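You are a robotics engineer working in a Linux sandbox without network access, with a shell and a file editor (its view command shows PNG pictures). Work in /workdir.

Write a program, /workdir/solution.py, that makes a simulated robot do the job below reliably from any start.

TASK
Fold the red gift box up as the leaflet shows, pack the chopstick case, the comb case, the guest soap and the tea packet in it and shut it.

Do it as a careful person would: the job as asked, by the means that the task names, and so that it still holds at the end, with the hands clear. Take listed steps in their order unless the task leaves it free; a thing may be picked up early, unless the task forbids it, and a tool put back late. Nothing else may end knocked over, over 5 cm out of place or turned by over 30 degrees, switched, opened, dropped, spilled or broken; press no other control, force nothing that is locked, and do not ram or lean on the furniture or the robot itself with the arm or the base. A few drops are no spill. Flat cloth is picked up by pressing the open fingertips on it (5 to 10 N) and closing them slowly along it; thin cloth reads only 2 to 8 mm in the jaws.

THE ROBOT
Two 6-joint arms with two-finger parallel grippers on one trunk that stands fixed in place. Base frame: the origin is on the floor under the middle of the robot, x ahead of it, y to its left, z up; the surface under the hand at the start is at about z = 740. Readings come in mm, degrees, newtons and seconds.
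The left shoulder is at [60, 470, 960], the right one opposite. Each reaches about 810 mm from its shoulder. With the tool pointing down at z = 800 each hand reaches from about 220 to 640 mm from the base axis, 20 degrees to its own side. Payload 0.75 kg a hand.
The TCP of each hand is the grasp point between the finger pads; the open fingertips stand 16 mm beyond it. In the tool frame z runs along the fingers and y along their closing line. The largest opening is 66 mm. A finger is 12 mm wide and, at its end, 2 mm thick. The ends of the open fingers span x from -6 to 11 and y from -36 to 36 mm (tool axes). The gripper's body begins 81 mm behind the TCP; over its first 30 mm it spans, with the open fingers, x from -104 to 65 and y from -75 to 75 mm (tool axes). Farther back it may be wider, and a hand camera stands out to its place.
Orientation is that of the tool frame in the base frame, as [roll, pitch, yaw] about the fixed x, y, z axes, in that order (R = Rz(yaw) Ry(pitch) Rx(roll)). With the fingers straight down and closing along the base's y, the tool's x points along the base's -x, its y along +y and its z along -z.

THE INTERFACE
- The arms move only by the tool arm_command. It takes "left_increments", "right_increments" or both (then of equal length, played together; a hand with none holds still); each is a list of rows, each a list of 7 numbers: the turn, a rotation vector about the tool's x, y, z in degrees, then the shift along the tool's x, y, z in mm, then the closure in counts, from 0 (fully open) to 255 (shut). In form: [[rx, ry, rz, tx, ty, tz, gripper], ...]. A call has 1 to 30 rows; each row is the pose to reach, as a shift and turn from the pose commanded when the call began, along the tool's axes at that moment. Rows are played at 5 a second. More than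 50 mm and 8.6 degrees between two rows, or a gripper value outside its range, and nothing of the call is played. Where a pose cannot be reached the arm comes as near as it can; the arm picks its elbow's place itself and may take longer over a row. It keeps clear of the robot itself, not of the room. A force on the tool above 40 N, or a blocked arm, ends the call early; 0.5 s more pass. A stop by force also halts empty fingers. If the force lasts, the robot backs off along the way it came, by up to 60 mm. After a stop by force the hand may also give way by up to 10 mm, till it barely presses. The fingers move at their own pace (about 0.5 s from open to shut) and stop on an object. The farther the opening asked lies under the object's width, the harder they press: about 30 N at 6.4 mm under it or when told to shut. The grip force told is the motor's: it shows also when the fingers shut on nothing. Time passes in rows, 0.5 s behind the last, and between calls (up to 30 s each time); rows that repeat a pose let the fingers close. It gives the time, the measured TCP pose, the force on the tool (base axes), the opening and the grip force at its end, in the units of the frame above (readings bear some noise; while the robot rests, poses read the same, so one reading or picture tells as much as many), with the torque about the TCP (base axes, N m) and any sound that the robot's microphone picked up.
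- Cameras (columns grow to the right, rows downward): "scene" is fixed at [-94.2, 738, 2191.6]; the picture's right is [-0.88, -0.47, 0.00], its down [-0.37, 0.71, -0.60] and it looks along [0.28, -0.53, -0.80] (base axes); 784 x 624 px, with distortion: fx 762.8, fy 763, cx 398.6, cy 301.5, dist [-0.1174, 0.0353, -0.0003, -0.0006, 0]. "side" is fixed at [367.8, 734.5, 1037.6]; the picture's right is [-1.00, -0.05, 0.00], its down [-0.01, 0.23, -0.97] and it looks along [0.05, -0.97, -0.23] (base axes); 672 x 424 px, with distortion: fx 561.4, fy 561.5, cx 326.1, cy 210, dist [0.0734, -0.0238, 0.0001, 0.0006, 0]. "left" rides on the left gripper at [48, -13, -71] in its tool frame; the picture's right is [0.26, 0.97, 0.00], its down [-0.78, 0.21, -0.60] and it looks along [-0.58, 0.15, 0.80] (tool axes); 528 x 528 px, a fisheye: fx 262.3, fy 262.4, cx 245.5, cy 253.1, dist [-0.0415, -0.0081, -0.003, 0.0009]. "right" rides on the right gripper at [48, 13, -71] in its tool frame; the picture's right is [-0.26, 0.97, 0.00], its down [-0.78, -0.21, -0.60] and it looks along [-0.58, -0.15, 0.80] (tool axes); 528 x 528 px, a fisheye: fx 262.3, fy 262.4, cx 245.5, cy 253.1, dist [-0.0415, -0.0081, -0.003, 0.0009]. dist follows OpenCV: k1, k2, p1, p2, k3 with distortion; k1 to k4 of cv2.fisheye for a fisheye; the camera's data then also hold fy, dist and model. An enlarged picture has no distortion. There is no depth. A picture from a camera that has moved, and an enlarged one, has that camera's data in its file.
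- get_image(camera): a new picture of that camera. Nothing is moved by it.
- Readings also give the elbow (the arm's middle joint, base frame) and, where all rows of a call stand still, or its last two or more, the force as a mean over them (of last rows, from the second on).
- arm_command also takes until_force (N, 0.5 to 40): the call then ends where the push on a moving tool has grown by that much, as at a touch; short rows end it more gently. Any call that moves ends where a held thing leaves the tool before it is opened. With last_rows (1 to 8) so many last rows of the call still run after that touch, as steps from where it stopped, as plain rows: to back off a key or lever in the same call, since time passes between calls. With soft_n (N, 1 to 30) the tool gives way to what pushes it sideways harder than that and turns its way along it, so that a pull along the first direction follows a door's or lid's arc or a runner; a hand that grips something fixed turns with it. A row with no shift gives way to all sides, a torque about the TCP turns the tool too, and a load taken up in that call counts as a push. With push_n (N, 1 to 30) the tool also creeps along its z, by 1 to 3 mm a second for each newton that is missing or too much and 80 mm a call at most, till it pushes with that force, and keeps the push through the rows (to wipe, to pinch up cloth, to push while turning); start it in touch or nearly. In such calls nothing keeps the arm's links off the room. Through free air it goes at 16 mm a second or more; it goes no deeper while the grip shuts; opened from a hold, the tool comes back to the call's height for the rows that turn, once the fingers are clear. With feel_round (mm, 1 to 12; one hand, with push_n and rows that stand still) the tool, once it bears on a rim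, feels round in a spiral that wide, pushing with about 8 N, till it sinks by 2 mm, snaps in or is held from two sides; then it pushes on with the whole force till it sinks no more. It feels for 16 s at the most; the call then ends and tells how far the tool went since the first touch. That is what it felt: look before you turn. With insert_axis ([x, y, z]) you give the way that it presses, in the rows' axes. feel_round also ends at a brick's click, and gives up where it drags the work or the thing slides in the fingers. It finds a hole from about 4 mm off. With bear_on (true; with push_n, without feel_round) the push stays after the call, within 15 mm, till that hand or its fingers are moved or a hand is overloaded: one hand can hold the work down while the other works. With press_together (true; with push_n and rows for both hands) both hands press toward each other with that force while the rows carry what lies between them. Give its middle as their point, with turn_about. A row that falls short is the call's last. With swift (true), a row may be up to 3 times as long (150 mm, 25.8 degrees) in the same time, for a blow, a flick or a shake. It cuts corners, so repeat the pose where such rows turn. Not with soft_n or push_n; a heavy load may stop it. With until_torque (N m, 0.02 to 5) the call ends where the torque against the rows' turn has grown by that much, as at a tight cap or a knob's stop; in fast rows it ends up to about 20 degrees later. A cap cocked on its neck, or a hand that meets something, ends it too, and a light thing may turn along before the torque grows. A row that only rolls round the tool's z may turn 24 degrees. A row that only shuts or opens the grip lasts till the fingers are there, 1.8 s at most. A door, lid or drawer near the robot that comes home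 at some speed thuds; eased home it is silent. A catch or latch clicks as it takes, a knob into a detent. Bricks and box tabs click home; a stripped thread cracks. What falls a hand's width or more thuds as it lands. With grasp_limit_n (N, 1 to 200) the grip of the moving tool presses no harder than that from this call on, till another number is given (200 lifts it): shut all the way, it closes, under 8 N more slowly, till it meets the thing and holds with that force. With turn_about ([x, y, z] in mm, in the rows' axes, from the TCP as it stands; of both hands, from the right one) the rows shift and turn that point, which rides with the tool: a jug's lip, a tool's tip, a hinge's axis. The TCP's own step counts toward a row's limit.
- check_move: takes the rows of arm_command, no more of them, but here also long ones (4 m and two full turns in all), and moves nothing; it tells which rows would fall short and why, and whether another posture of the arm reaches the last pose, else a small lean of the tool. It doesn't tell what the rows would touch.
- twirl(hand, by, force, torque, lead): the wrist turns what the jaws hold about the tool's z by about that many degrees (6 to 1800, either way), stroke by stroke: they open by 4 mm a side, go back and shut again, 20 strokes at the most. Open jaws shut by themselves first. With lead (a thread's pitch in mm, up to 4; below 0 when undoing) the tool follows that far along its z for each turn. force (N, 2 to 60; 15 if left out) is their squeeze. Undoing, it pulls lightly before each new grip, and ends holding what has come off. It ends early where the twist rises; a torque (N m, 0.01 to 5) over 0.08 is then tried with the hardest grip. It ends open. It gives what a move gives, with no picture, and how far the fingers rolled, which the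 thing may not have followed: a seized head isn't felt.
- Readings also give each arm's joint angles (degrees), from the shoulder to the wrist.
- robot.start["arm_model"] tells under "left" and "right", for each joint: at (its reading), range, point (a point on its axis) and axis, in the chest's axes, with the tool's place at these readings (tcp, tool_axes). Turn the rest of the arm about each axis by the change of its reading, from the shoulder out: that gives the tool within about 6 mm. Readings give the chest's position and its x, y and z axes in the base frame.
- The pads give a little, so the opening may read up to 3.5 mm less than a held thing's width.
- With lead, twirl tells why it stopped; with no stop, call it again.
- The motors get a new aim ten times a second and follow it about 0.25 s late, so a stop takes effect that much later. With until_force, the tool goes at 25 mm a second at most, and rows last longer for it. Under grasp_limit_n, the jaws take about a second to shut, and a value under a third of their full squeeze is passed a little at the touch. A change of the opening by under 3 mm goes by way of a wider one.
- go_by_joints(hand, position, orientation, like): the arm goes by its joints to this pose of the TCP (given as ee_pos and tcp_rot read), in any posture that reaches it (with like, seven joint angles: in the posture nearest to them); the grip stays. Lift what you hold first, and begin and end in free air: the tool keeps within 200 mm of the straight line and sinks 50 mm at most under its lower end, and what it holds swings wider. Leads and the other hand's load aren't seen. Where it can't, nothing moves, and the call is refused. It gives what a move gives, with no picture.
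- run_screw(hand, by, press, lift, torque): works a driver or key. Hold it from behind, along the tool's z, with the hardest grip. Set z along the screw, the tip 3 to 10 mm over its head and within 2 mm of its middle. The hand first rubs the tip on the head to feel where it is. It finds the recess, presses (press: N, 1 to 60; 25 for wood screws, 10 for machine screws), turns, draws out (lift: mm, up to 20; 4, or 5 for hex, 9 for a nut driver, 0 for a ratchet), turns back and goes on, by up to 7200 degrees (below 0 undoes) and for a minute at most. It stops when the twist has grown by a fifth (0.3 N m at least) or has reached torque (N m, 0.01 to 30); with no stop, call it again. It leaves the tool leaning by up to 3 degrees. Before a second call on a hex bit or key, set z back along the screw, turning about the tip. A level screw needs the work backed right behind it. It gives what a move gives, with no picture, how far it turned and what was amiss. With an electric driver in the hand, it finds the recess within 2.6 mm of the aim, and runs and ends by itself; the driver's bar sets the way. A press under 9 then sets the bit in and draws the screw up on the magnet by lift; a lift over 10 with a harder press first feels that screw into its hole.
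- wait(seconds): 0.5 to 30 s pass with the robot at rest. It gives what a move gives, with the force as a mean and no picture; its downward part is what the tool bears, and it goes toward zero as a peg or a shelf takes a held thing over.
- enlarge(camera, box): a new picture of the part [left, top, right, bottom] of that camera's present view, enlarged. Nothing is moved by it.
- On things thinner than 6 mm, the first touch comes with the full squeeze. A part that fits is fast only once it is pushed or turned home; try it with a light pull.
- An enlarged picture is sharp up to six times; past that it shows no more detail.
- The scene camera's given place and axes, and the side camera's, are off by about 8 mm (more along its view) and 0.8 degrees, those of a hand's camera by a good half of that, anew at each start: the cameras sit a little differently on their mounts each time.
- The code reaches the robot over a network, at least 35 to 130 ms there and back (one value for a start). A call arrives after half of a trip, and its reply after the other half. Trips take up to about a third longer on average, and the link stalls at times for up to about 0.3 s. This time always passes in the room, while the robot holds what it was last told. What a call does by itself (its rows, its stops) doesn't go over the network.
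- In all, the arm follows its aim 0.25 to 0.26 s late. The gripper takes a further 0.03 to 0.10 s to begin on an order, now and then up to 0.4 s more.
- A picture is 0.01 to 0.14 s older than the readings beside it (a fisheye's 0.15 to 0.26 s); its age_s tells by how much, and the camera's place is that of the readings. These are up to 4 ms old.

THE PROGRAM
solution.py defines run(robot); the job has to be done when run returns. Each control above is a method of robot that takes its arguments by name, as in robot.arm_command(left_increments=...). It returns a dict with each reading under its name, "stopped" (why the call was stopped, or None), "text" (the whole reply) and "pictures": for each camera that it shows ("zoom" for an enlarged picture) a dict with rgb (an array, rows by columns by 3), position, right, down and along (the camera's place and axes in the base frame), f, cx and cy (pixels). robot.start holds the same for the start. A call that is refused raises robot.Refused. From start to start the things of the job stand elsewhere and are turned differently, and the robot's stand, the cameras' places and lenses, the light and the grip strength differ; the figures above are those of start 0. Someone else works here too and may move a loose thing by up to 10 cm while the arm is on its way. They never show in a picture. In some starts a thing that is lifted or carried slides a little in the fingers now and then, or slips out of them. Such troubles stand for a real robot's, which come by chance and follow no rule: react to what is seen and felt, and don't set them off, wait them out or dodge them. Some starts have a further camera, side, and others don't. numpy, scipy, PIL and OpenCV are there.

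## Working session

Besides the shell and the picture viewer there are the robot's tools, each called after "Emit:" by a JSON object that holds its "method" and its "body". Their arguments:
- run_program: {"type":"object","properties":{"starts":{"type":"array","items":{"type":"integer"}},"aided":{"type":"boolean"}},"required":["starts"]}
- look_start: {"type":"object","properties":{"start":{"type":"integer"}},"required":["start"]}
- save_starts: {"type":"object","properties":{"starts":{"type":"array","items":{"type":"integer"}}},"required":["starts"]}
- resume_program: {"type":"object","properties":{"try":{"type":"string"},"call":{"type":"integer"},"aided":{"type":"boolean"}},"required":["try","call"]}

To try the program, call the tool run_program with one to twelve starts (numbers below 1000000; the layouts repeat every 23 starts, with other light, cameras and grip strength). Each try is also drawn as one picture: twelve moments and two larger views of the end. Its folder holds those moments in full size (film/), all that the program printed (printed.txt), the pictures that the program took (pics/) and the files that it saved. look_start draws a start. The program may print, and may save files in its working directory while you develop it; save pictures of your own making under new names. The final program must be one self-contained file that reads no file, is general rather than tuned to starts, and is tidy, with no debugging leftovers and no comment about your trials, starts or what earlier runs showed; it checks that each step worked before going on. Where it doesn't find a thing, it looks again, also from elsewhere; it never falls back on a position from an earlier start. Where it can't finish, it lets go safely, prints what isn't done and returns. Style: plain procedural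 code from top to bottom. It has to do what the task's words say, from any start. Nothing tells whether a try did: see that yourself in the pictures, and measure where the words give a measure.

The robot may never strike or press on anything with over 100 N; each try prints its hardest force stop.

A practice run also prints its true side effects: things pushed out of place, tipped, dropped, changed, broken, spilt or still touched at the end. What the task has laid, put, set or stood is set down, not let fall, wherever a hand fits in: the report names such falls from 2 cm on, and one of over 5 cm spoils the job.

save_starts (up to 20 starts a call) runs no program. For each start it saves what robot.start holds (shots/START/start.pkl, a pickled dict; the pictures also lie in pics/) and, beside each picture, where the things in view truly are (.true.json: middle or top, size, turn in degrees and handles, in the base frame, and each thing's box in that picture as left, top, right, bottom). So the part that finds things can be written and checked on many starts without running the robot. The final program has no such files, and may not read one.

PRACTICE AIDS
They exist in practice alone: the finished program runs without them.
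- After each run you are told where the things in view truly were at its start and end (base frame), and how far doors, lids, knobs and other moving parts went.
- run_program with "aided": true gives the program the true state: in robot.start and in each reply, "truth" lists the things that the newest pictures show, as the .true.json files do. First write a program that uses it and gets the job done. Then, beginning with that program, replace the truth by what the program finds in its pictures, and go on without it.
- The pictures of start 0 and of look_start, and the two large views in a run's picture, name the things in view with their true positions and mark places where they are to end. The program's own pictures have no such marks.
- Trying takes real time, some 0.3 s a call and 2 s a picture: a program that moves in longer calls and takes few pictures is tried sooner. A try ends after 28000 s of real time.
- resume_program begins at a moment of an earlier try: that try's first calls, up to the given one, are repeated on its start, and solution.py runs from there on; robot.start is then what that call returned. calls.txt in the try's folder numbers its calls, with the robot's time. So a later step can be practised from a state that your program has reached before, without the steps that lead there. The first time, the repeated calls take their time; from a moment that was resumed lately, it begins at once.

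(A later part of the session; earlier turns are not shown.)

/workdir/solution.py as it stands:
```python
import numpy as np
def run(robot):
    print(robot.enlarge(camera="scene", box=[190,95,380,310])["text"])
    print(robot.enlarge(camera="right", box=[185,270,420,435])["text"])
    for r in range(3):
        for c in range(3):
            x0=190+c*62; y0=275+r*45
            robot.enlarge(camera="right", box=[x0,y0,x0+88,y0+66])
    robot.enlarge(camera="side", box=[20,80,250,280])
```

```bash
cd /workdir; ls -R runs/003_start0; cat runs/003_start0/calls.txt; python3 -c "
from PIL import Image
import glob
fs=sorted(glob.glob('runs/003_start0/pics/*zoom*.png'))
print(fs,[Image.open(f).size for f in fs])
"
```

```text
runs/003_start0:
calls.txt
film
film.png
pics
printed.txt
solution.py

runs/003_start0/film:
00_0s.png
01_0s.png
02_0s.png
03_0s.png
04_0s.png
05_0s.png
06_1s.png
07_1s.png
08_1s.png
09_1s.png
10_1s.png
11_1s.png

runs/003_start0/pics:
000_left.json
000_left.png
000_right.json
000_right.png
000_scene.json
000_scene.png
000_side.json
000_side.png
001_zoom.json
001_zoom.png
002_zoom.json
002_zoom.png
003_zoom.json
003_zoom.png
004_zoom.json
004_zoom.png
005_zoom.json
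005_zoom.png
006_zoom.json
006_zoom.png
007_zoom.json
007_zoom.png
008_zoom.json
008_zoom.png
009_zoom.json
009_zoom.png
010_zoom.json
010_zoom.png
011_zoom.json
011_zoom.png
012_zoom.json
012_zoom.png
1 0.1 s enlarge
2 0.2 s enlarge
3 0.3 s enlarge
4 0.4 s enlarge
5 0.5 s enlarge
6 0.6 s enlarge
7 0.7 s enlarge
8 0.8 s enlarge
9 0.9 s enlarge
10 1.1 s enlarge
11 1.2 s enlarge
12 1.3 s enlarge
['runs/003_start0/pics/001_zoom.png', 'runs/003_start0/pics/002_zoom.png', 'runs/003_start0/pics/003_zoom.png', 'runs/003_start0/pics/004_zoom.png', 'runs/003_start0/pics/005_zoom.png', 'runs/003_start0/pics/006_zoom.png', 'runs/003_start0/pics/007_zoom.png', 'runs/003_start0/pics/008_zoom.png', 'runs/003_start0/pics/009_zoom.png', 'runs/003_start0/pics/010_zoom.png', 'runs/003_start0/pics/011_zoom.png', 'runs/003_start0/pics/012_zoom.png'] [(784, 630), (528, 528), (528, 528), (528, 528), (528, 528), (528, 528), (528, 528), (528, 528), (528, 528), (528, 528), (528, 528), (672, 422)]
```

View /workdir/runs/003_start0/pics/001_zoom.png

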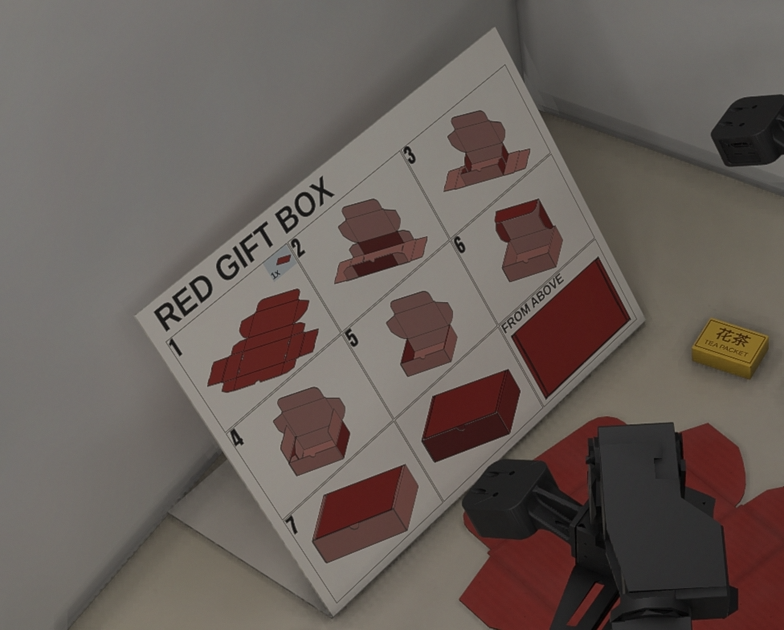

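View /workdir/runs/003_start0/film.png

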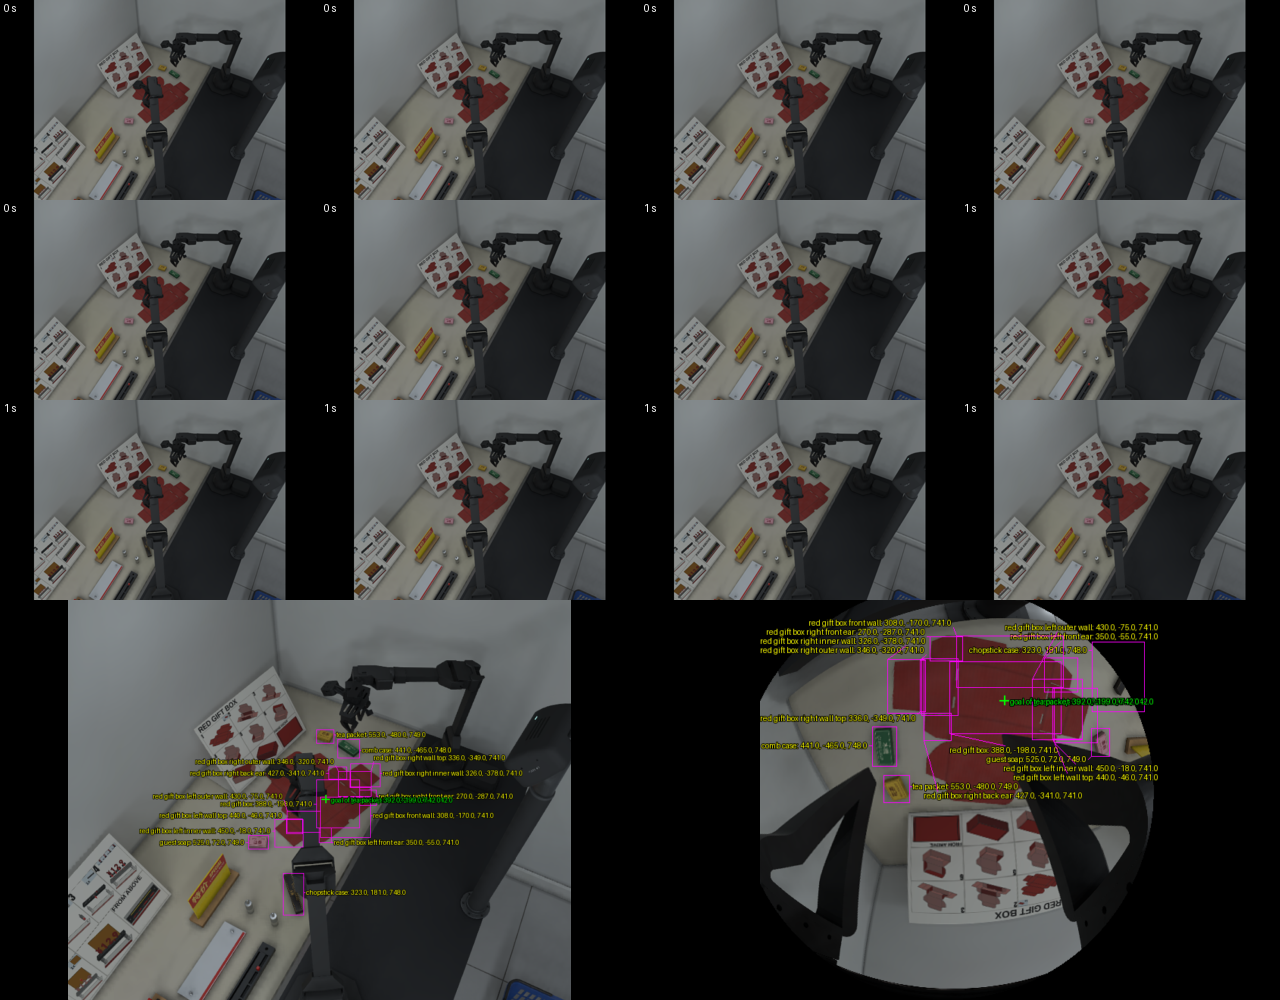

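```bash
cd /workdir; mkdir -p dev; cat > dev/base0.py <<'EOF'
import numpy as np, cv2, json, pickle
from scipy.spatial.transform import Rotation as Rot
def Rrpy(r): return Rot.from_euler('xyz', r, degrees=True).as_matrix()
S={}
def init(robot):
    S['robot']=robot; S['r']=robot.start
    for h in ('left','right'):
        S[h]=dict(p=np.array(robot.start[h+'_ee_pos'],float),R=Rrpy(robot.start[h+'_tcp_rot']),g=0)
def down(yaw=0,pitch=0,roll=0):
    return Rot.from_euler('ZYX',[yaw,pitch,roll],degrees=True).as_matrix()@np.diag([-1.,1,-1])
def move(h,p,R=None,g=None,step=40,**kw):
    s=S[h]; p=np.array(p,float); R=s['R'] if R is None else R; g=s['g'] if g is None else g
    dp=s['R'].T@(p-s['p']); rv=Rot.from_matrix(s['R'].T@R).as_rotvec(degrees=True)
    n=int(max(1,np.ceil(np.linalg.norm(dp)/step),np.ceil(np.linalg.norm(rv)/8)))
    rows=[[*map(float,rv*k/n),*map(float,dp*k/n),g] for k in range(1,n+1)]
    r=S['robot'].arm_command(**{h+'_increments':rows},**kw)
    s.update(p=p,R=R,g=g); S['r']=r
    return r
EOF
cat dev/base0.py > solution.py; cat >> solution.py <<'EOF'
def run(robot):
    init(robot)
    r=move('left',[300,250,1000]); print(r['text']); print(list(r.keys()), list(r['pictures'].keys()))
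    r=move('right',[330,-200,1000],down(0,0)); print(r['text'])
    r=robot.get_image(camera='right'); print(r['text'])
    print(json.dumps(r.get('truth')))
    r=move('right',[450,-200,1000],down(0,15)); print(r['text'])
    r=robot.get_image(camera='right')
    print(json.dumps(r.get('truth')))
    r=robot.get_image(camera='scene')
    print(json.dumps(r.get('truth')))
    r=move('right',[520,-230,930],down(0,-15)); print(r['text'])
    r=robot.get_image(camera='right')
    for rr in range(3):
        for c in range(3):
            x0=80+c*110; y0=100+rr*100
            robot.enlarge(camera="right", box=[x0,y0,x0+150,y0+150])
EOF
```

```text
(no output)
```

Emit:
{"method": "run_program", "body": {"starts": [0], "aided": true}}

```text
start 0: the program ran to its end; ended at 7 s after 17 calls; force stops 0; side effects: none; picture: runs/004_start0/film.png
truly, at the start (base frame, mm): red gift box middle [388.0, -198.0, 741.0], turned -109.0 degrees; chopstick case middle [323.0, 181.0, 748.0], turned -43.0 degrees; red gift box inside top [392.0, -199.0, 742.0], turned -109.0 degrees; comb case middle [441.0, -465.0, 748.0], turned -15.0 degrees; guest soap middle [525.0, 72.0, 749.0], turned 24.0 degrees; tea packet middle [553.0, -480.0, 749.0], turned -177.0 degrees; red gift box left front ear middle [350.0, -55.0, 741.0], turned to -0.0 degrees (shut 90.0, open 0.0); red gift box left inner wall middle [450.0, -18.0, 741.0], turned to 0.0 degrees (shut 90.0, open 0.0); red gift box left wall top middle [440.0, -46.0, 741.0], turned to 0.0 degrees (shut 90.0, open 0.0); red gift box left outer wall middle [430.0, -75.0, 741.0], turned to 0.0 degrees (shut 90.0, open 0.0); red gift box right outer wall middle [346.0, -320.0, 741.0], turned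 to 0.0 degrees (shut 90.0, open 0.0); red gift box right wall top middle [336.0, -349.0, 741.0], turned to 0.0 degrees (shut 90.0, open 0.0); red gift box right inner wall middle [326.0, -378.0, 741.0], turned to 0.0 degrees (shut 90.0, open 0.0); red gift box right back ear middle [427.0, -341.0, 741.0], turned to 0.0 degrees (shut 90.0, open 0.0); red gift box right front ear middle [270.0, -287.0, 741.0], turned to -0.0 degrees (shut 90.0, open 0.0); red gift box front wall middle [308.0, -170.0, 741.0], turned to 0.0 degrees (shut 90.0, open 0.0)
truly, at the end (base frame, mm): red gift box middle [388.0, -198.0, 741.0], turned -109.0 degrees; chopstick case middle [323.0, 181.0, 748.0], turned -43.0 degrees; red gift box inside top [392.0, -199.0, 742.0], turned -109.0 degrees; comb case middle [441.0, -465.0, 748.0], turned -15.0 degrees; guest soap middle [525.0, 72.0, 749.0], turned 24.0 degrees; tea packet middle [553.0, -480.0, 749.0], turned -177.0 degrees; red gift box lid middle [547.0, -252.0, 741.0], turned to -0.0 degrees (shut 90.0, open 0.0); red gift box back wall middle [468.0, -225.0, 741.0], turned to -0.0 degrees (shut 90.0, open 0.0); red gift box left lid wing middle [585.0, -145.0, 741.0], turned to 0.0 degrees (shut 90.0, open 0.0); red gift box tuck flap middle [623.0, -278.0, 741.0], turned to -0.0 degrees (shut 90.0, open 0.0); red gift box left back ear middle [506.0, -108.0, 741.0], turned to 0.0 degrees (shut 90.0, open 0.0); red gift box right lid wing middle [512.0, -361.0, 741.0], turned to 0.0 degrees (shut 90.0, open 0.0); knurled post middle [325.0, 295.0, 780.0], turned 90.0 degrees; red gift box right back ear middle [427.0, -341.0, 741.0], turned to 0.0 degrees (shut 90.0, open 0.0); red gift box left outer wall middle [430.0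, -75.0, 741.0], turned to 0.0 degrees (shut 90.0, open 0.0); knurled post middle [415.0, 295.0, 780.0], turned 90.0 degrees
truly, parts that move: red gift box left front ear turns from 90 (shut) to 0 (open) degrees: -0 at the start, -0 to -0 on the way, -0 at the end; red gift box left inner wall turns from 90 (shut) to 0 (open) degrees: 0 at the start, 0 to 0 on the way, 0 at the end; red gift box left wall top turns from 90 (shut) to 0 (open) degrees: 0 at the start, 0 to 0 on the way, 0 at the end; red gift box left outer wall turns from 90 (shut) to 0 (open) degrees: 0 at the start, 0 to 0 on the way, 0 at the end; red gift box right outer wall turns from 90 (shut) to 0 (open) degrees: 0 at the start, 0 to 0 on the way, 0 at the end; red gift box right wall top turns from 90 (shut) to 0 (open) degrees: 0 at the start, 0 to 0 on the way, 0 at the end; red gift box right inner wall turns from 90 (shut) to 0 (open) degrees: 0 at the start, 0 to 0 on the way, 0 at the end; red gift box right back ear turns from 90 (shut) to 0 (open) degrees: 0 at the start, 0 to 0 on the way, 0 at the end
ame": "knurled post", "centre": [415.0, 295.0, 780.0], "size": [22.0, 22.0, 80.0], "yaw": 90.0, "tilt": 0, "foot_top_z": [740.0, 819.0]}, {"name": "red gift box back wall", "centre": [468.0, -225.0, 741.0], "moves": "turns", "axis": [-0.32, -0.95, 0.0], "pivot": [441.0, -216.0, 741.0], "now": -0.0, "shut_open": [90.0, 0.0]}, {"name": "red gift box left back ear", "centre": [506.0, -108.0, 741.0], "handles": [[509.0, -89.0, 741.0]], "moves": "turns", "axis": [0.95, -0.32, 0.0], "pivot": [500.0, -132.0, 741.0], "now": 0.0, "shut_open": [90.0, 0.0]}, {"name": "red gift box lid", "centre": [547.0, -252.0, 741.0], "moves": "turns", "axis": [-0.32, -0.95, 0.0], "pivot": [495.0, -235.0, 741.0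], "now": -0.0, "shut_open": [90.0, 0.0]}, {"name": "red gift box left outer wall", "centre": [430.0, -75.0, 741.0], "moves": "turns", "axis": [0.95, -0.32, 0.0], "pivot": [421.0, -102.0, 741.0], "now": 0.0, "shut_open": [90.0, 0.0]}, {"name": "red gift box right back ear", "centre": [427.0, -341.0, 741.0], "handles": [[417.0, -358.0, 741.0]], "moves": "turns", "axis": [-0.95, 0.32, 0.0], "pivot": [437.0, -318.0, 741.0], "now": 0.0, "shut_open": [90.0, 0.0]}, {"name": "red gift box left lid wing", "centre": [585.0, -145.0, 741.0], "handles": [[603.0, -130.0, 741.0]], "moves": "turns", "axis": [0.95, -0.32, 0.0], "pivot": [576.0, -165.0, 741.0], "now": 0.0, "shut_open": [90.0, 0.0]}, {"name": "red gift box front wall", "centre": [308.0, -170.0, 741.0], "moves": "turns", "axis": [0.32, 0.95, 0.0], "pivot": [335.0, -180.0, 741.0], "now": 0.0, "shut_open": [90.0, 0.0]}, {"name": "red gift box left wall top", "centre": [440.0, -46.0, 741.0], "moves": "turns", "axis": [0.95, -0.32, 0.0], "pivot": [439.0, -49.0, 741.0], "now": 0.0, "shut_open": [90.0, 0.0]}]
clock: 6.2
left_ee_pos: [297.8, 249.3, 997.7]
left_tcp_rot: [179.5, -0.9, 179.7]
left_force: [5.5, -4.9, 2.3]
left_ft_torque: [0.12, 0.1, 0.0]
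left_finger_gap: 65.9
left_gripper_force: 0.0
left_joint angles: [42.7, -4.6, 0.0, 107.3, 0.2, 78.2, 42.3]
left_elbow: [85.9, 444.0, 1266.6]
right_ee_pos: [519.6, -229.9, 920.1]
right_tcp_rot: [-179.5, 13.6, -180.0]
right_force: [11.3, 6.5, -0.3]
right_ft_torque: [0.02, 0.09, -0.03]
right_finger_gap: 66.2
right_gripper_force: 0.0
right_joint angles: [30.3, 27.3, 0.0, 79.2, -8.1, 62.2, 33.4]
right_elbow: [224.0, -373.6, 1196.0]
right joints allow a turn about the tool's z of: [140.0, -200.0]
chest position: [-0.2, 0.1, 960.0]
chest axes: [[1.0, 0.0, 0.0], [0.0, 1.0, 0.0], [0.0, 0.0, 1.0]]
```

```bash
cd /workdir; ls runs/004_start0/pics | grep png; grep -v '^\[{' runs/004_start0/printed.txt | head -70; python3 - <<'EOF'
import json,numpy as np
th={}
for l in open('runs/004_start0/printed.txt'):
    if l.startswith('[{'):
        for t in json.loads(l): th[t['name']]=t
b=th['red gift box']; c=np.array(b['centre']); a=np.radians(b['yaw']+90)
R=np.array([[np.cos(a),-np.sin(a),0],[np.sin(a),np.cos(a),0],[0,0,1]])
for n,t in th.items():
    if 'pivot' in t: print(n, 'c',(R.T@(np.array(t['centre'])-c)).round(1),'piv',(R.T@(np.array(t['pivot'])-c)).round(1),'ax',(R.T@np.array(t['axis'])).round(1), [(R.T@(np.array(x)-c)).round(1) for x in t.get('handles',[])], t['shut_open'])
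    else: print(t)
EOF
```

```text
000_left.png
000_right.png
000_scene.png
000_side.png
003_right.png
005_right.png
006_scene.png
008_right.png
009_zoom.png
010_zoom.png
011_zoom.png
012_zoom.png
013_zoom.png
014_zoom.png
015_zoom.png
016_zoom.png
017_zoom.png
clock: 1.8
left_ee_pos: [298.7, 248.4, 997.9]
left_tcp_rot: [179.5, -0.8, 179.7]
left_force: [5.3, -5.1, 2.2]
left_ft_torque: [0.19, 0.14, 0.01]
left_finger_gap: 65.9
left_gripper_force: 0.0
left_joint angles: [42.7, -4.3, 0.0, 107.0, 0.2, 78.3, 42.3]
left_elbow: [86.4, 445.4, 1262.7]
right_ee_pos: [352.2, -306.4, 1067.1]
right_tcp_rot: [-179.6, -0.7, -179.8]
right_force: [-0.1, 0.1, -0.1]
right_ft_torque: [-0.05, 0.08, -0.02]
right_finger_gap: 66.2
right_gripper_force: 0.1
right_joint angles: [29.2, -4.2, 0.0, 93.5, 0.0, 91.5, 29.0]
right_elbow: [93.4, -451.9, 1263.9]
left joints allow a turn about the tool's z of: [210.0, -130.0]
chest position: [-0.2, 0.1, 960.0]
chest axes: [[1.0, 0.0, 0.0], [0.0, 1.0, 0.0], [0.0, 0.0, 1.0]]
['stopped', 'text', 'clock', 'left_ee_pos', 'left_tcp_rot', 'left_force', 'left_ft_torque', 'left_finger_gap', 'left_gripper_force', 'left_joint angles', 'left_elbow', 'right_ee_pos', 'right_tcp_rot', 'right_force', 'right_ft_torque', 'right_finger_gap', 'right_gripper_force', 'right_joint angles', 'right_elbow', "left joints allow a turn about the tool's z of", 'chest position', 'chest axes', 'truth', 'pictures'] []
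clock: 3.2
left_ee_pos: [298.0, 249.0, 997.7]
left_tcp_rot: [179.5, -0.9, 179.7]
left_force: [5.8, -5.8, 1.8]
left_ft_torque: [0.17, 0.13, 0.01]
left_finger_gap: 65.9
left_gripper_force: 0.1
left_joint angles: [42.7, -4.5, 0.0, 107.3, 0.2, 78.2, 42.3]
left_elbow: [85.9, 444.0, 1266.6]
right_ee_pos: [329.6, -203.6, 1000.0]
right_tcp_rot: [-179.5, -0.3, -179.8]
right_force: [-4.8, -4.8, -1.2]
right_ft_torque: [-0.11, 0.19, -0.02]
right_finger_gap: 66.2
right_gripper_force: 0.0
right_joint angles: [44.7, 5.1, 0.0, 95.3, -0.1, 80.2, 44.5]
right_elbow: [121.8, -411.7, 1256.9]
right joints allow a turn about the tool's z of: [130.0, -220.0]
chest position: [-0.2, 0.1, 960.0]
chest axes: [[1.0, 0.0, 0.0], [0.0, 1.0, 0.0], [0.0, 0.0, 1.0]]
taken
clock: 4.5
left_ee_pos: [297.9, 249.1, 997.7]
left_tcp_rot: [179.5, -0.9, 179.7]
left_force: [5.5, -6.2, 1.7]
left_ft_torque: [0.18, 0.1, -0.03]
left_finger_gap: 65.9
left_gripper_force: 0.0
left_joint angles: [42.7, -4.5, 0.0, 107.3, 0.2, 78.2, 42.3]
left_elbow: [85.9, 444.0, 1266.6]
right_ee_pos: [450.6, -202.6, 1001.6]
right_tcp_rot: [-179.8, -14.6, 179.6]
right_force: [-11.6, -7.4, -3.9]
right_ft_torque: [0.01, -0.15, -0.02]
right_finger_gap: 66.2
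right_gripper_force: 0.1
right_joint angles: [31.3, 33.9, 0.0, 52.5, 7.7, 106.2, 32.9]
right_elbow: [240.9, -359.6, 1175.6]
right joints allow a turn about the tool's z of: [140.0, -200.0]
chest position: [-0.2, 0.1, 960.0]
chest axes: [[1.0, 0.0, 0.0], [0.0, 1.0, 0.0], [0.0, 0.0, 1.0]]
clock: 6.2
left_ee_pos: [297.8, 249.3, 997.7]
left_tcp_rot: [179.5, -0.9, 179.7]
left_force: [5.5, -4.9, 2.3]
left_ft_torque: [0.12, 0.1, 0.0]
left_finger_gap: 65.9
left_gripper_force: 0.0
left_joint angles: [42.7, -4.6, 0.0, 107.3, 0.2, 78.2, 42.3]
{'name': 'red gift box', 'centre': [388.0, -198.0, 741.0], 'size': [201.0, 112.0, 2.0], 'yaw': -109.0, 'tilt': 0, 'foot_top_z': [740.0, 742.0]}
{'name': 'chopstick case', 'centre': [323.0, 181.0, 748.0], 'size': [140.0, 26.0, 17.0], 'yaw': -43.0, 'tilt': 0, 'foot_top_z': [740.0, 757.0]}
{'name': 'red gift box inside', 'top': [392.0, -199.0, 742.0], 'size': [162.0, 86.0], 'yaw': -109.0}
{'name': 'comb case', 'centre': [441.0, -465.0, 748.0], 'size': [85.0, 36.0, 16.0], 'yaw': -15.0, 'tilt': 0, 'foot_top_z': [740.0, 756.0]}
{'name': 'guest soap', 'centre': [525.0, 72.0, 749.0], 'size': [62.0, 40.0, 18.0], 'yaw': 24.0, 'tilt': 0, 'foot_top_z': [740.0, 758.0]}
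{'name': 'tea packet', 'centre': [553.0, -480.0, 749.0], 'size': [58.0, 42.0, 18.0], 'yaw': -177.0, 'tilt': 0, 'foot_top_z': [740.0, 758.0]}
{'name': 'knurled post', 'centre': [415.0, 295.0, 780.0], 'size': [22.0, 22.0, 80.0], 'yaw': 90.0, 'tilt': 0, 'foot_top_z': [740.0, 819.0]}
red gift box front wall c [-84.8   0.4   0. ] piv [-56.   -0.2   0. ] ax [-0.  1.  0.] [] [90.0, 0.0]
red gift box right front ear c [ -82.6 -122.6    0. ] piv [-84.7 -97.9   0. ] ax [-1. -0.  0.] [array([ -78.9, -142.5,    0. ])] [90.0, 0.0]
red gift box right outer wall c [   0. -129.    0.] piv [  -0.3 -100.6    0. ] ax [-1. -0.  0.] [] [90.0, 0.0]
red gift box back wall c [84.4  0.5  0. ] piv [56.   0.2  0. ] ax [ 0. -1.  0.] [] [90.0, 0.0]
red gift box right wall top c [  -0.  -159.7    0. ] piv [   0.3 -157.5    0. ] ax [-1. -0.  0.] [] [90.0, 0.0]
red gift box left front ear c [-82.5 122.8   0. ] piv [-84.8  98.8   0. ] ax [1. 0. 0.] [array([-78.9, 143.1,   0. ])] [90.0, 0.0]
red gift box left outer wall c [ -0.3 130.    0. ] piv [-1.000e-01  1.015e+02  0.000e+00] ax [1. 0. 0.] [] [90.0, 0.0]
{'name': 'offer board', 'centre': [542.0, 310.0, 815.0], 'size': [180.0, 4.0, 140.0], 'yaw': -90.0, 'tilt': 2, 'foot_top_z': [745.0, 885.0]}
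red gift box left back ear c [ 82.3 123.5   0. ] piv [84.4 98.9  0. ] ax [1. 0. 0.] [array([ 78.9, 142.5,   0. ])] [90.0, 0.0]
red gift box lid c [167.9   0.7   0. ] piv [ 1.132e+02 -1.000e-01  0.000e+00] ax [ 0. -1.  0.] [] [90.0, 0.0]
red gift box right back ear c [  83.4 -122.5    0. ] piv [ 85.4 -97.5   0. ] ax [-1. -0.  0.] [array([  79.5, -141.8,    0. ])] [90.0, 0.0]
red gift box left lid wing c [169.  114.2   0. ] piv [167.   92.4   0. ] ax [1. 0. 0.] [array([181.1, 134.3,   0. ])] [90.0, 0.0]
red gift box left wall top c [ -0.3 160.6   0. ] piv [ -0.3 157.5   0. ] ax [1. 0. 0.] [] [90.0, 0.0]
```

View /workdir/runs/004_start0/pics/003_right.png

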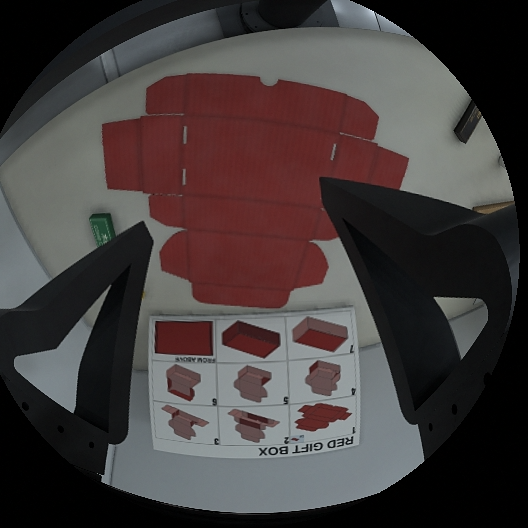

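View /workdir/runs/004_start0/pics/008_right.png

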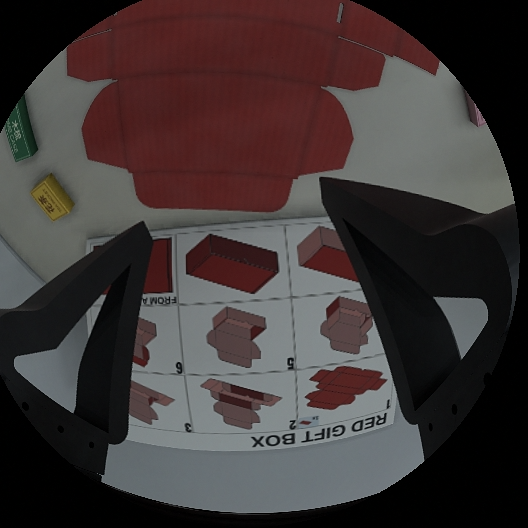

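```bash
cd /workdir; cat dev/base0.py > solution.py; cat >> solution.py <<'EOF'
def run(robot):
    init(robot)
    r=move('left',[300,250,1000])
    r=move('right',[330,-200,1000],down(0,0))
    r=robot.get_image(camera='right')
    for (x,y) in [(322,415),(252,422),(182,422),(322,380),(252,385),(182,385),(320,337),(252,340),(185,340)]:
        robot.enlarge(camera="right", box=[x-44,y-44,x+44,y+44])
    r=move('right',[300,-170,950],down(-19,0))
    r=robot.get_image(camera='right')
    r=move('right',[400,-200,950],down(-19,-25))
    r=robot.get_image(camera='right')
    r=move('right',[420,-200,950],down(-19,35))
    r=robot.get_image(camera='right')
EOF
```

```text
(no output)
```

Emit:
{"method": "run_program", "body": {"starts": [0]}}

```text
start 0: the program ran to its end; ended at 9 s after 18 calls; force stops 0; side effects: none; picture: runs/005_start0/film.png
truly, at the start (base frame, mm): red gift box middle [388.0, -198.0, 741.0], turned -109.0 degrees; chopstick case middle [323.0, 181.0, 748.0], turned -43.0 degrees; red gift box inside top [392.0, -199.0, 742.0], turned -109.0 degrees; comb case middle [441.0, -465.0, 748.0], turned -15.0 degrees; guest soap middle [525.0, 72.0, 749.0], turned 24.0 degrees; tea packet middle [553.0, -480.0, 749.0], turned -177.0 degrees; red gift box left front ear middle [350.0, -55.0, 741.0], turned to -0.0 degrees (shut 90.0, open 0.0); red gift box left inner wall middle [450.0, -18.0, 741.0], turned to 0.0 degrees (shut 90.0, open 0.0); red gift box left wall top middle [440.0, -46.0, 741.0], turned to 0.0 degrees (shut 90.0, open 0.0); red gift box left outer wall middle [430.0, -75.0, 741.0], turned to 0.0 degrees (shut 90.0, open 0.0); red gift box right outer wall middle [346.0, -320.0, 741.0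], turned to 0.0 degrees (shut 90.0, open 0.0); red gift box right wall top middle [336.0, -349.0, 741.0], turned to 0.0 degrees (shut 90.0, open 0.0); red gift box right inner wall middle [326.0, -378.0, 741.0], turned to 0.0 degrees (shut 90.0, open 0.0); red gift box right back ear middle [427.0, -341.0, 741.0], turned to 0.0 degrees (shut 90.0, open 0.0); red gift box right front ear middle [270.0, -287.0, 741.0], turned to -0.0 degrees (shut 90.0, open 0.0); red gift box front wall middle [308.0, -170.0, 741.0], turned to 0.0 degrees (shut 90.0, open 0.0)
truly, at the end (base frame, mm): red gift box middle [388.0, -198.0, 741.0], turned -109.0 degrees; chopstick case middle [323.0, 181.0, 748.0], turned -43.0 degrees; red gift box inside top [392.0, -199.0, 742.0], turned -109.0 degrees; comb case middle [441.0, -465.0, 748.0], turned -15.0 degrees; guest soap middle [525.0, 72.0, 749.0], turned 24.0 degrees; tea packet middle [553.0, -480.0, 749.0], turned -177.0 degrees; red gift box back wall middle [468.0, -225.0, 741.0], turned to -0.0 degrees (shut 90.0, open 0.0); knurled post middle [325.0, 295.0, 780.0], turned 90.0 degrees; red gift box front wall middle [308.0, -170.0, 741.0], turned to 0.0 degrees (shut 90.0, open 0.0); red gift box left outer wall middle [430.0, -75.0, 741.0], turned to 0.0 degrees (shut 90.0, open 0.0); red gift box left back ear middle [506.0, -108.0, 741.0], turned to 0.0 degrees (shut 90.0, open 0.0); red gift box lid middle [547.0, -252.0, 741.0], turned to -0.0 degrees (shut 90.0, open 0.0); red gift box right outer wall middle [346.0, -320.0, 741.0], turned to 0.0 degrees (shut 90.0, open 0.0); red gift box right back ear middle [427.0, -341.0, 741.0], turned to 0.0 degrees (shut 90.0, open 0.0); knurled post middle [415.0, 295.0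, 780.0], turned 90.0 degrees; red gift box left wall top middle [440.0, -46.0, 741.0], turned to 0.0 degrees (shut 90.0, open 0.0)
truly, parts that move: red gift box left front ear turns from 90 (shut) to 0 (open) degrees: -0 at the start, -0 to -0 on the way, -0 at the end; red gift box left inner wall turns from 90 (shut) to 0 (open) degrees: 0 at the start, 0 to 0 on the way, 0 at the end; red gift box left wall top turns from 90 (shut) to 0 (open) degrees: 0 at the start, 0 to 0 on the way, 0 at the end; red gift box left outer wall turns from 90 (shut) to 0 (open) degrees: 0 at the start, 0 to 0 on the way, 0 at the end; red gift box right outer wall turns from 90 (shut) to 0 (open) degrees: 0 at the start, 0 to 0 on the way, 0 at the end; red gift box right wall top turns from 90 (shut) to 0 (open) degrees: 0 at the start, 0 to 0 on the way, 0 at the end; red gift box right inner wall turns from 90 (shut) to 0 (open) degrees: 0 at the start, 0 to 0 on the way, 0 at the end; red gift box right back ear turns from 90 (shut) to 0 (open) degrees: 0 at the start, 0 to 0 on the way, 0 at the end
```

```bash
cd /workdir; python3 -c "
from PIL import Image
import glob
fs=sorted(glob.glob('runs/005_start0/pics/*zoom*.png'))
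W=Image.new('RGB',(528*3,528*3))
for i,f in enumerate(fs): W.paste(Image.open(f).rotate(180).point(lambda v:min(255,v*1.7)),((i%3)*528,(i//3)*528))
W.save('pics/leaf.png')
fs=sorted(glob.glob('runs/005_start0/pics/*right*.png'))[2:]
W=Image.new('RGB',(528*3,528))
for i,f in enumerate(fs): W.paste(Image.open(f).point(lambda v:min(255,v*1.5)),((i%3)*528,(i//3)*528))
W.save('pics/v.png')
"
```

```text
(no output)
```

View /workdir/pics/leaf.png

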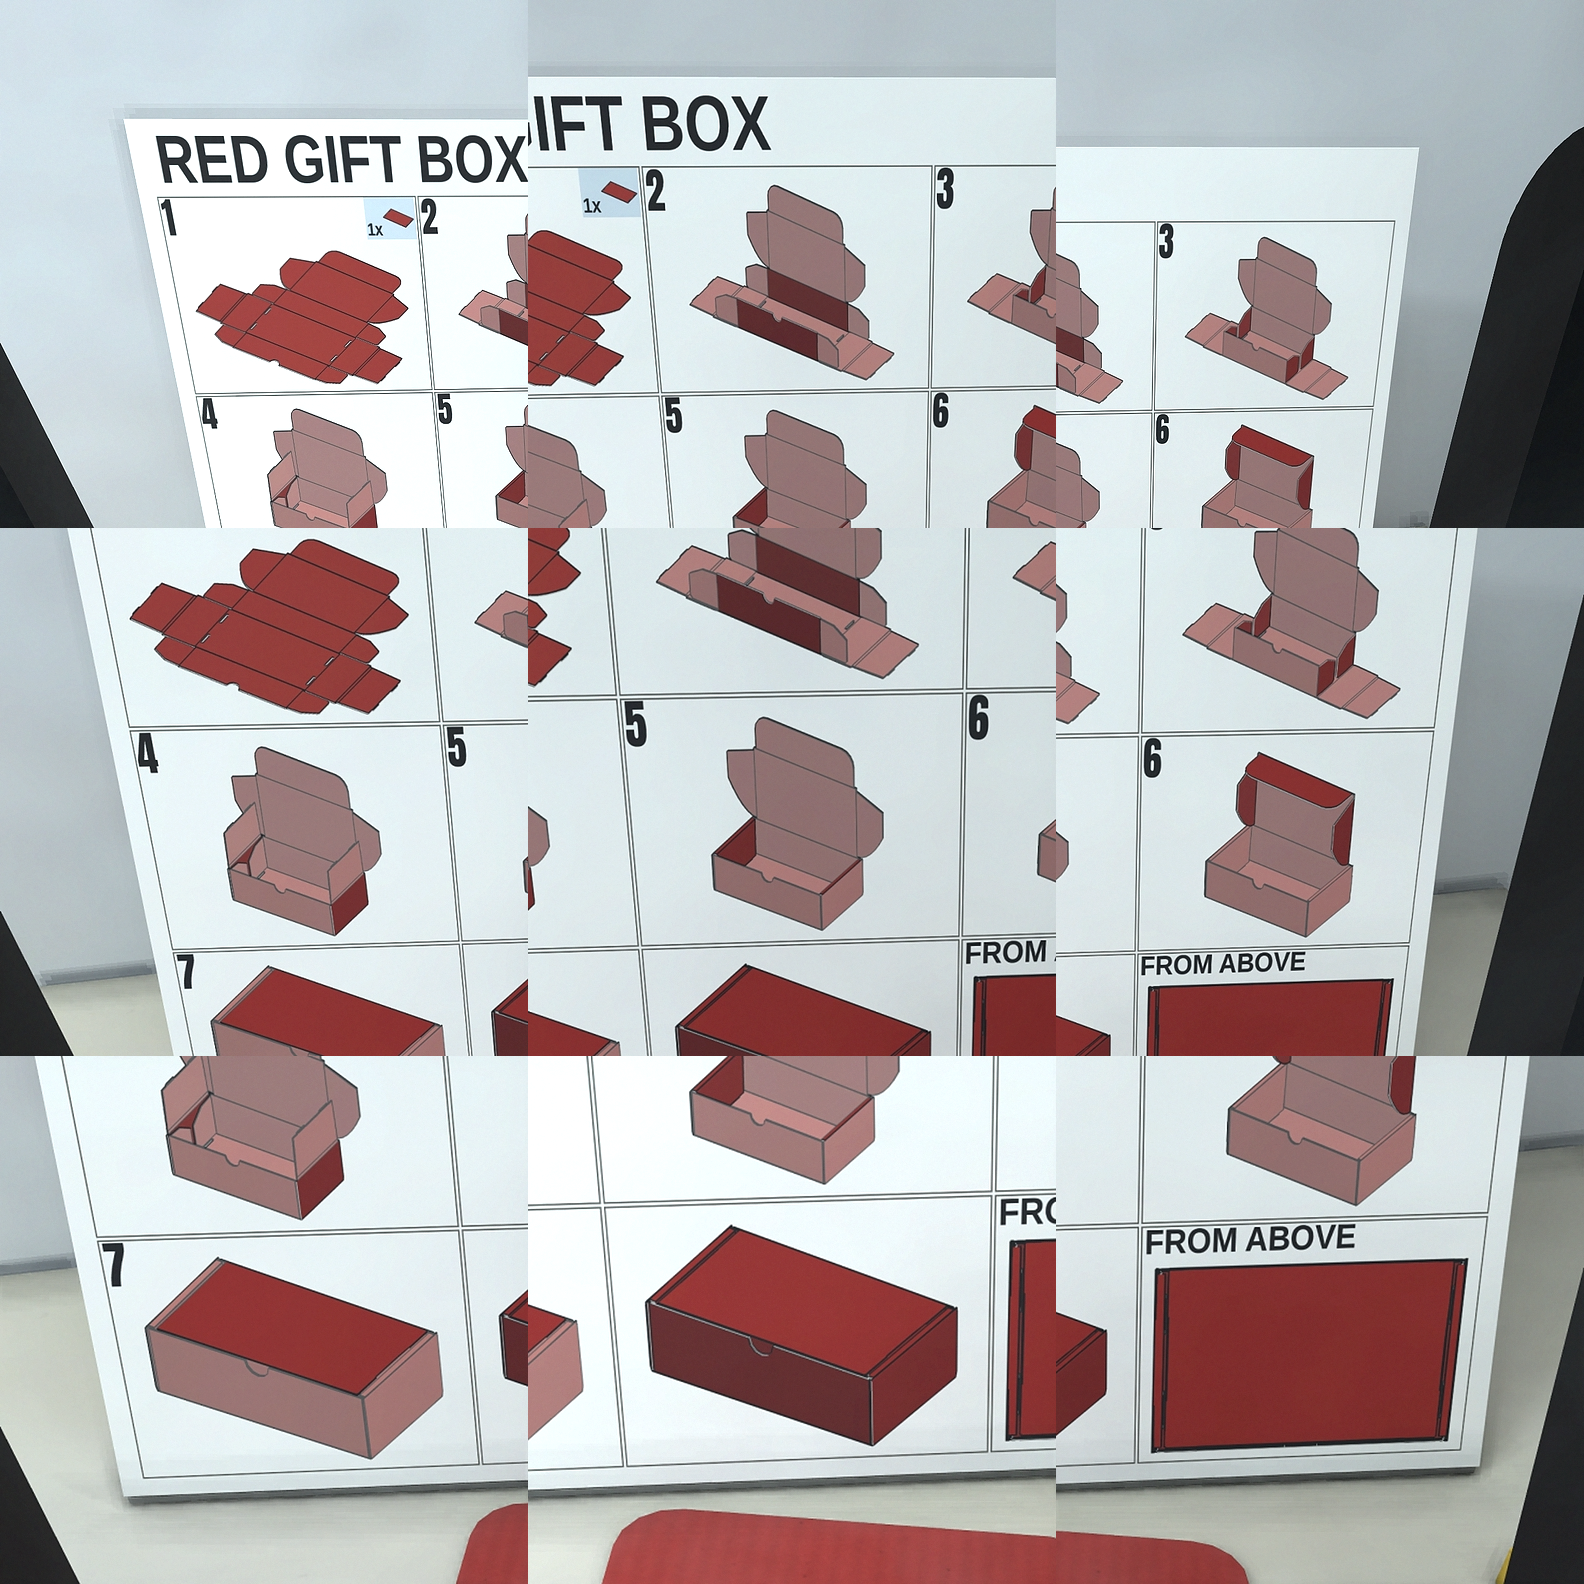

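View /workdir/pics/v.png

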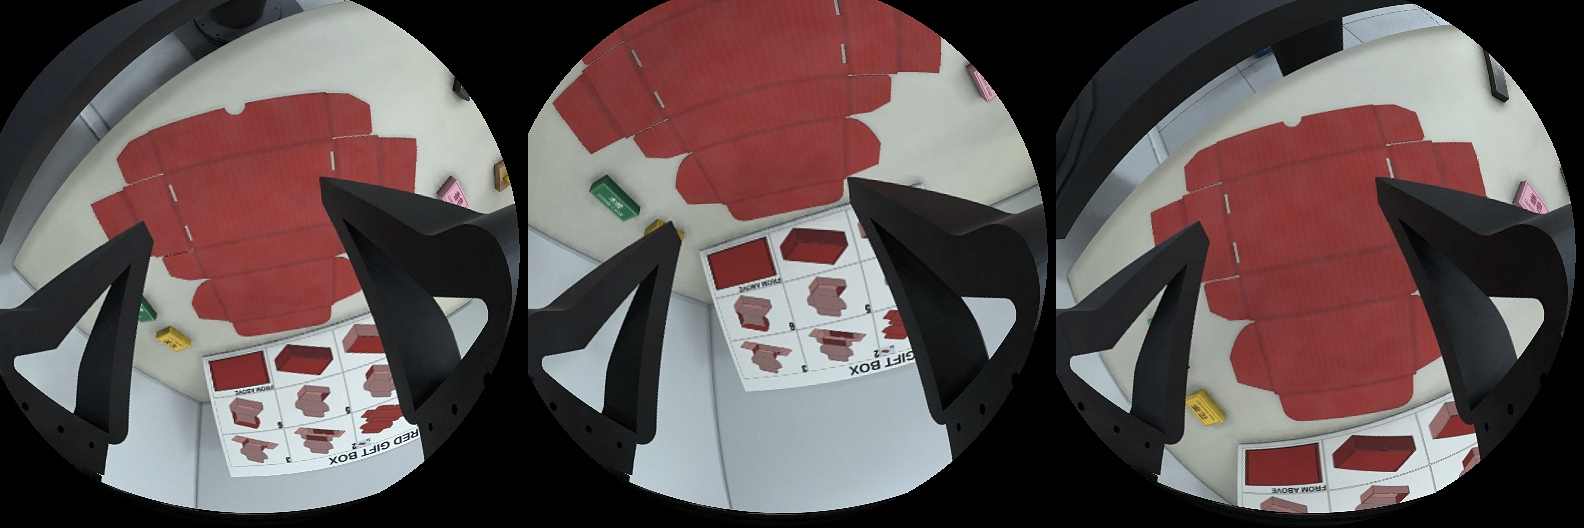

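```bash
cd /workdir
cat dev/base0.py > solution.py; cat >> solution.py <<'EOF'
def run(robot):
    init(robot)
    r=move('left',[300,250,1000])
    robot.get_image(camera='scene')
    for x,y in [(330,-95),(430,-95),(530,-95),(330,-220),(330,30),(480,-170),(480,-20)]:
        r=move('right',[x,y,930],down(0,35) if x>400 or y<0 else down(0,35)); r=robot.wait(seconds=1)
        r=robot.get_image(camera='right')
        print(r.keys())
        robot.enlarge(camera='right',box=[130,60,360,290])
    r=move('right',[300,-400,1000],down(0,0))
    robot.get_image(camera='scene')
    robot.get_image(camera='side')
EOF
python3 -c "
from PIL import Image
import pickle
ims=[Image.fromarray(pickle.load(open(f'/workdir/shots/{s}/start.pkl','rb'))['pictures']['scene']['rgb']) for s in range(23)]
W=Image.new('RGB',(392*6,312*3))
for i,im in enumerate(ims[6:]): W.paste(im.resize((392,312)).point(lambda v:min(255,v*1.5)),((i%6)*392,(i//6)*312))
W.save(f'/workdir/pics/v.png')
for s in range(23):
    d=pickle.load(open(f'/workdir/shots/{s}/start.pkl','rb'))['pictures']
    print(s,d['scene']['position'],d['scene']['f'],d['scene']['rgb'].shape,d['side']['position'],d['right']['f'],d['right']['rgb'].shape,d['right']['model'])
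"
```

```text
0 [ -94.2  738.  2191.6] 762.8 (624, 784, 3) [ 367.8  734.5 1037.6] 262.3 (528, 528, 3) fisheye
1 [ 626.9  431.7 1638.7] 603.4 (624, 784, 3) [  71.3  727.9 1164.2] 262.3 (528, 528, 3) fisheye
2 [   2.9  857.  1585.8] 762.8 (624, 784, 3) [ -43.  1881.2 1534. ] 262.3 (528, 528, 3) fisheye
3 [ 745.4  470.3 1540.1] 676.5 (624, 784, 3) [ 164.4  790.1 1054.2] 262.3 (528, 528, 3) fisheye
4 [ 274.1  414.2 1663.9] 511.1 (624, 784, 3) [ 179.2  751.8 1124.6] 262.3 (528, 528, 3) fisheye
5 [ 339.7  761.3 1358.3] 762.8 (624, 784, 3) [-1071.3  1411.3  1660.4] 262.3 (528, 528, 3) fisheye
6 [-573.9  805.7 1888.6] 762.8 (624, 784, 3) [ 214.6  708.5 1178.3] 262.3 (528, 528, 3) fisheye
7 [ 647.9  368.8 1626. ] 572.3 (624, 784, 3) [ 304.6  775.6 1100. ] 262.3 (528, 528, 3) fisheye
8 [  87.   828.6 1575.6] 762.8 (624, 784, 3) [ 577.7  683.5 1136. ] 262.3 (528, 528, 3) fisheye
9 [ 109.9  574.1 1907.5] 712.4 (624, 784, 3) [ 331.8  744.8 1080.6] 262.3 (528, 528, 3) fisheye
10 [ 634.3  527.1 1462.7] 620.7 (624, 784, 3) [ 129.3  675.3 1187.5] 262.3 (528, 528, 3) fisheye
11 [ 439.2  467.9 1644.5] 609.1 (624, 784, 3) [-320.4  413.7 1234.8] 262.3 (528, 528, 3) fisheye
12 [-189.1  467.1 1901. ] 762.8 (624, 784, 3) [ 365.5 1125.9 1251.6] 262.3 (528, 528, 3) fisheye
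13 [ 183.6  632.6 1355.8] 662.4 (624, 784, 3) [ 749.1 1005.6 1249.7] 262.3 (528, 528, 3) fisheye
14 [ 229.6  655.2 1356.4] 599.9 (624, 784, 3) [-274.3  509.9 1076.7] 262.3 (528, 528, 3) fisheye
15 [ 654.4  610.9 1371.9] 719.9 (624, 784, 3) [ 286.   -49.5 1758.6] 262.3 (528, 528, 3) fisheye
16 [-246.2 1062.5 1752.7] 762.8 (624, 784, 3) [-173.3  438.9 1181.7] 262.3 (528, 528, 3) fisheye
17 [ 615.2  533.3 1537.4] 585.4 (624, 784, 3) [ 218.4  779.1 1167.2] 262.3 (528, 528, 3) fisheye
18 [ 692.6  711.6 1777.5] 762.8 (624, 784, 3) [ 272.9  713.4 1205.5] 262.3 (528, 528, 3) fisheye
19 [  46.4  909.9 1515.9] 762.8 (624, 784, 3) [ 718.8  676.1 1140.9] 262.3 (528, 528, 3) fisheye
20 [ 754.2  400.4 1517.9] 646.6 (624, 784, 3) [ 166.5  666.3 1221.9] 262.3 (528, 528, 3) fisheye
21 [ 448.2  870.8 1730.4] 762.8 (624, 784, 3) [ 225.   774.9 1169.3] 262.3 (528, 528, 3) fisheye
22 [ 532.9  512.8 1609.7] 640.5 (624, 784, 3) [-301.3  481.8 1166.8] 262.3 (528, 528, 3) fisheye
```

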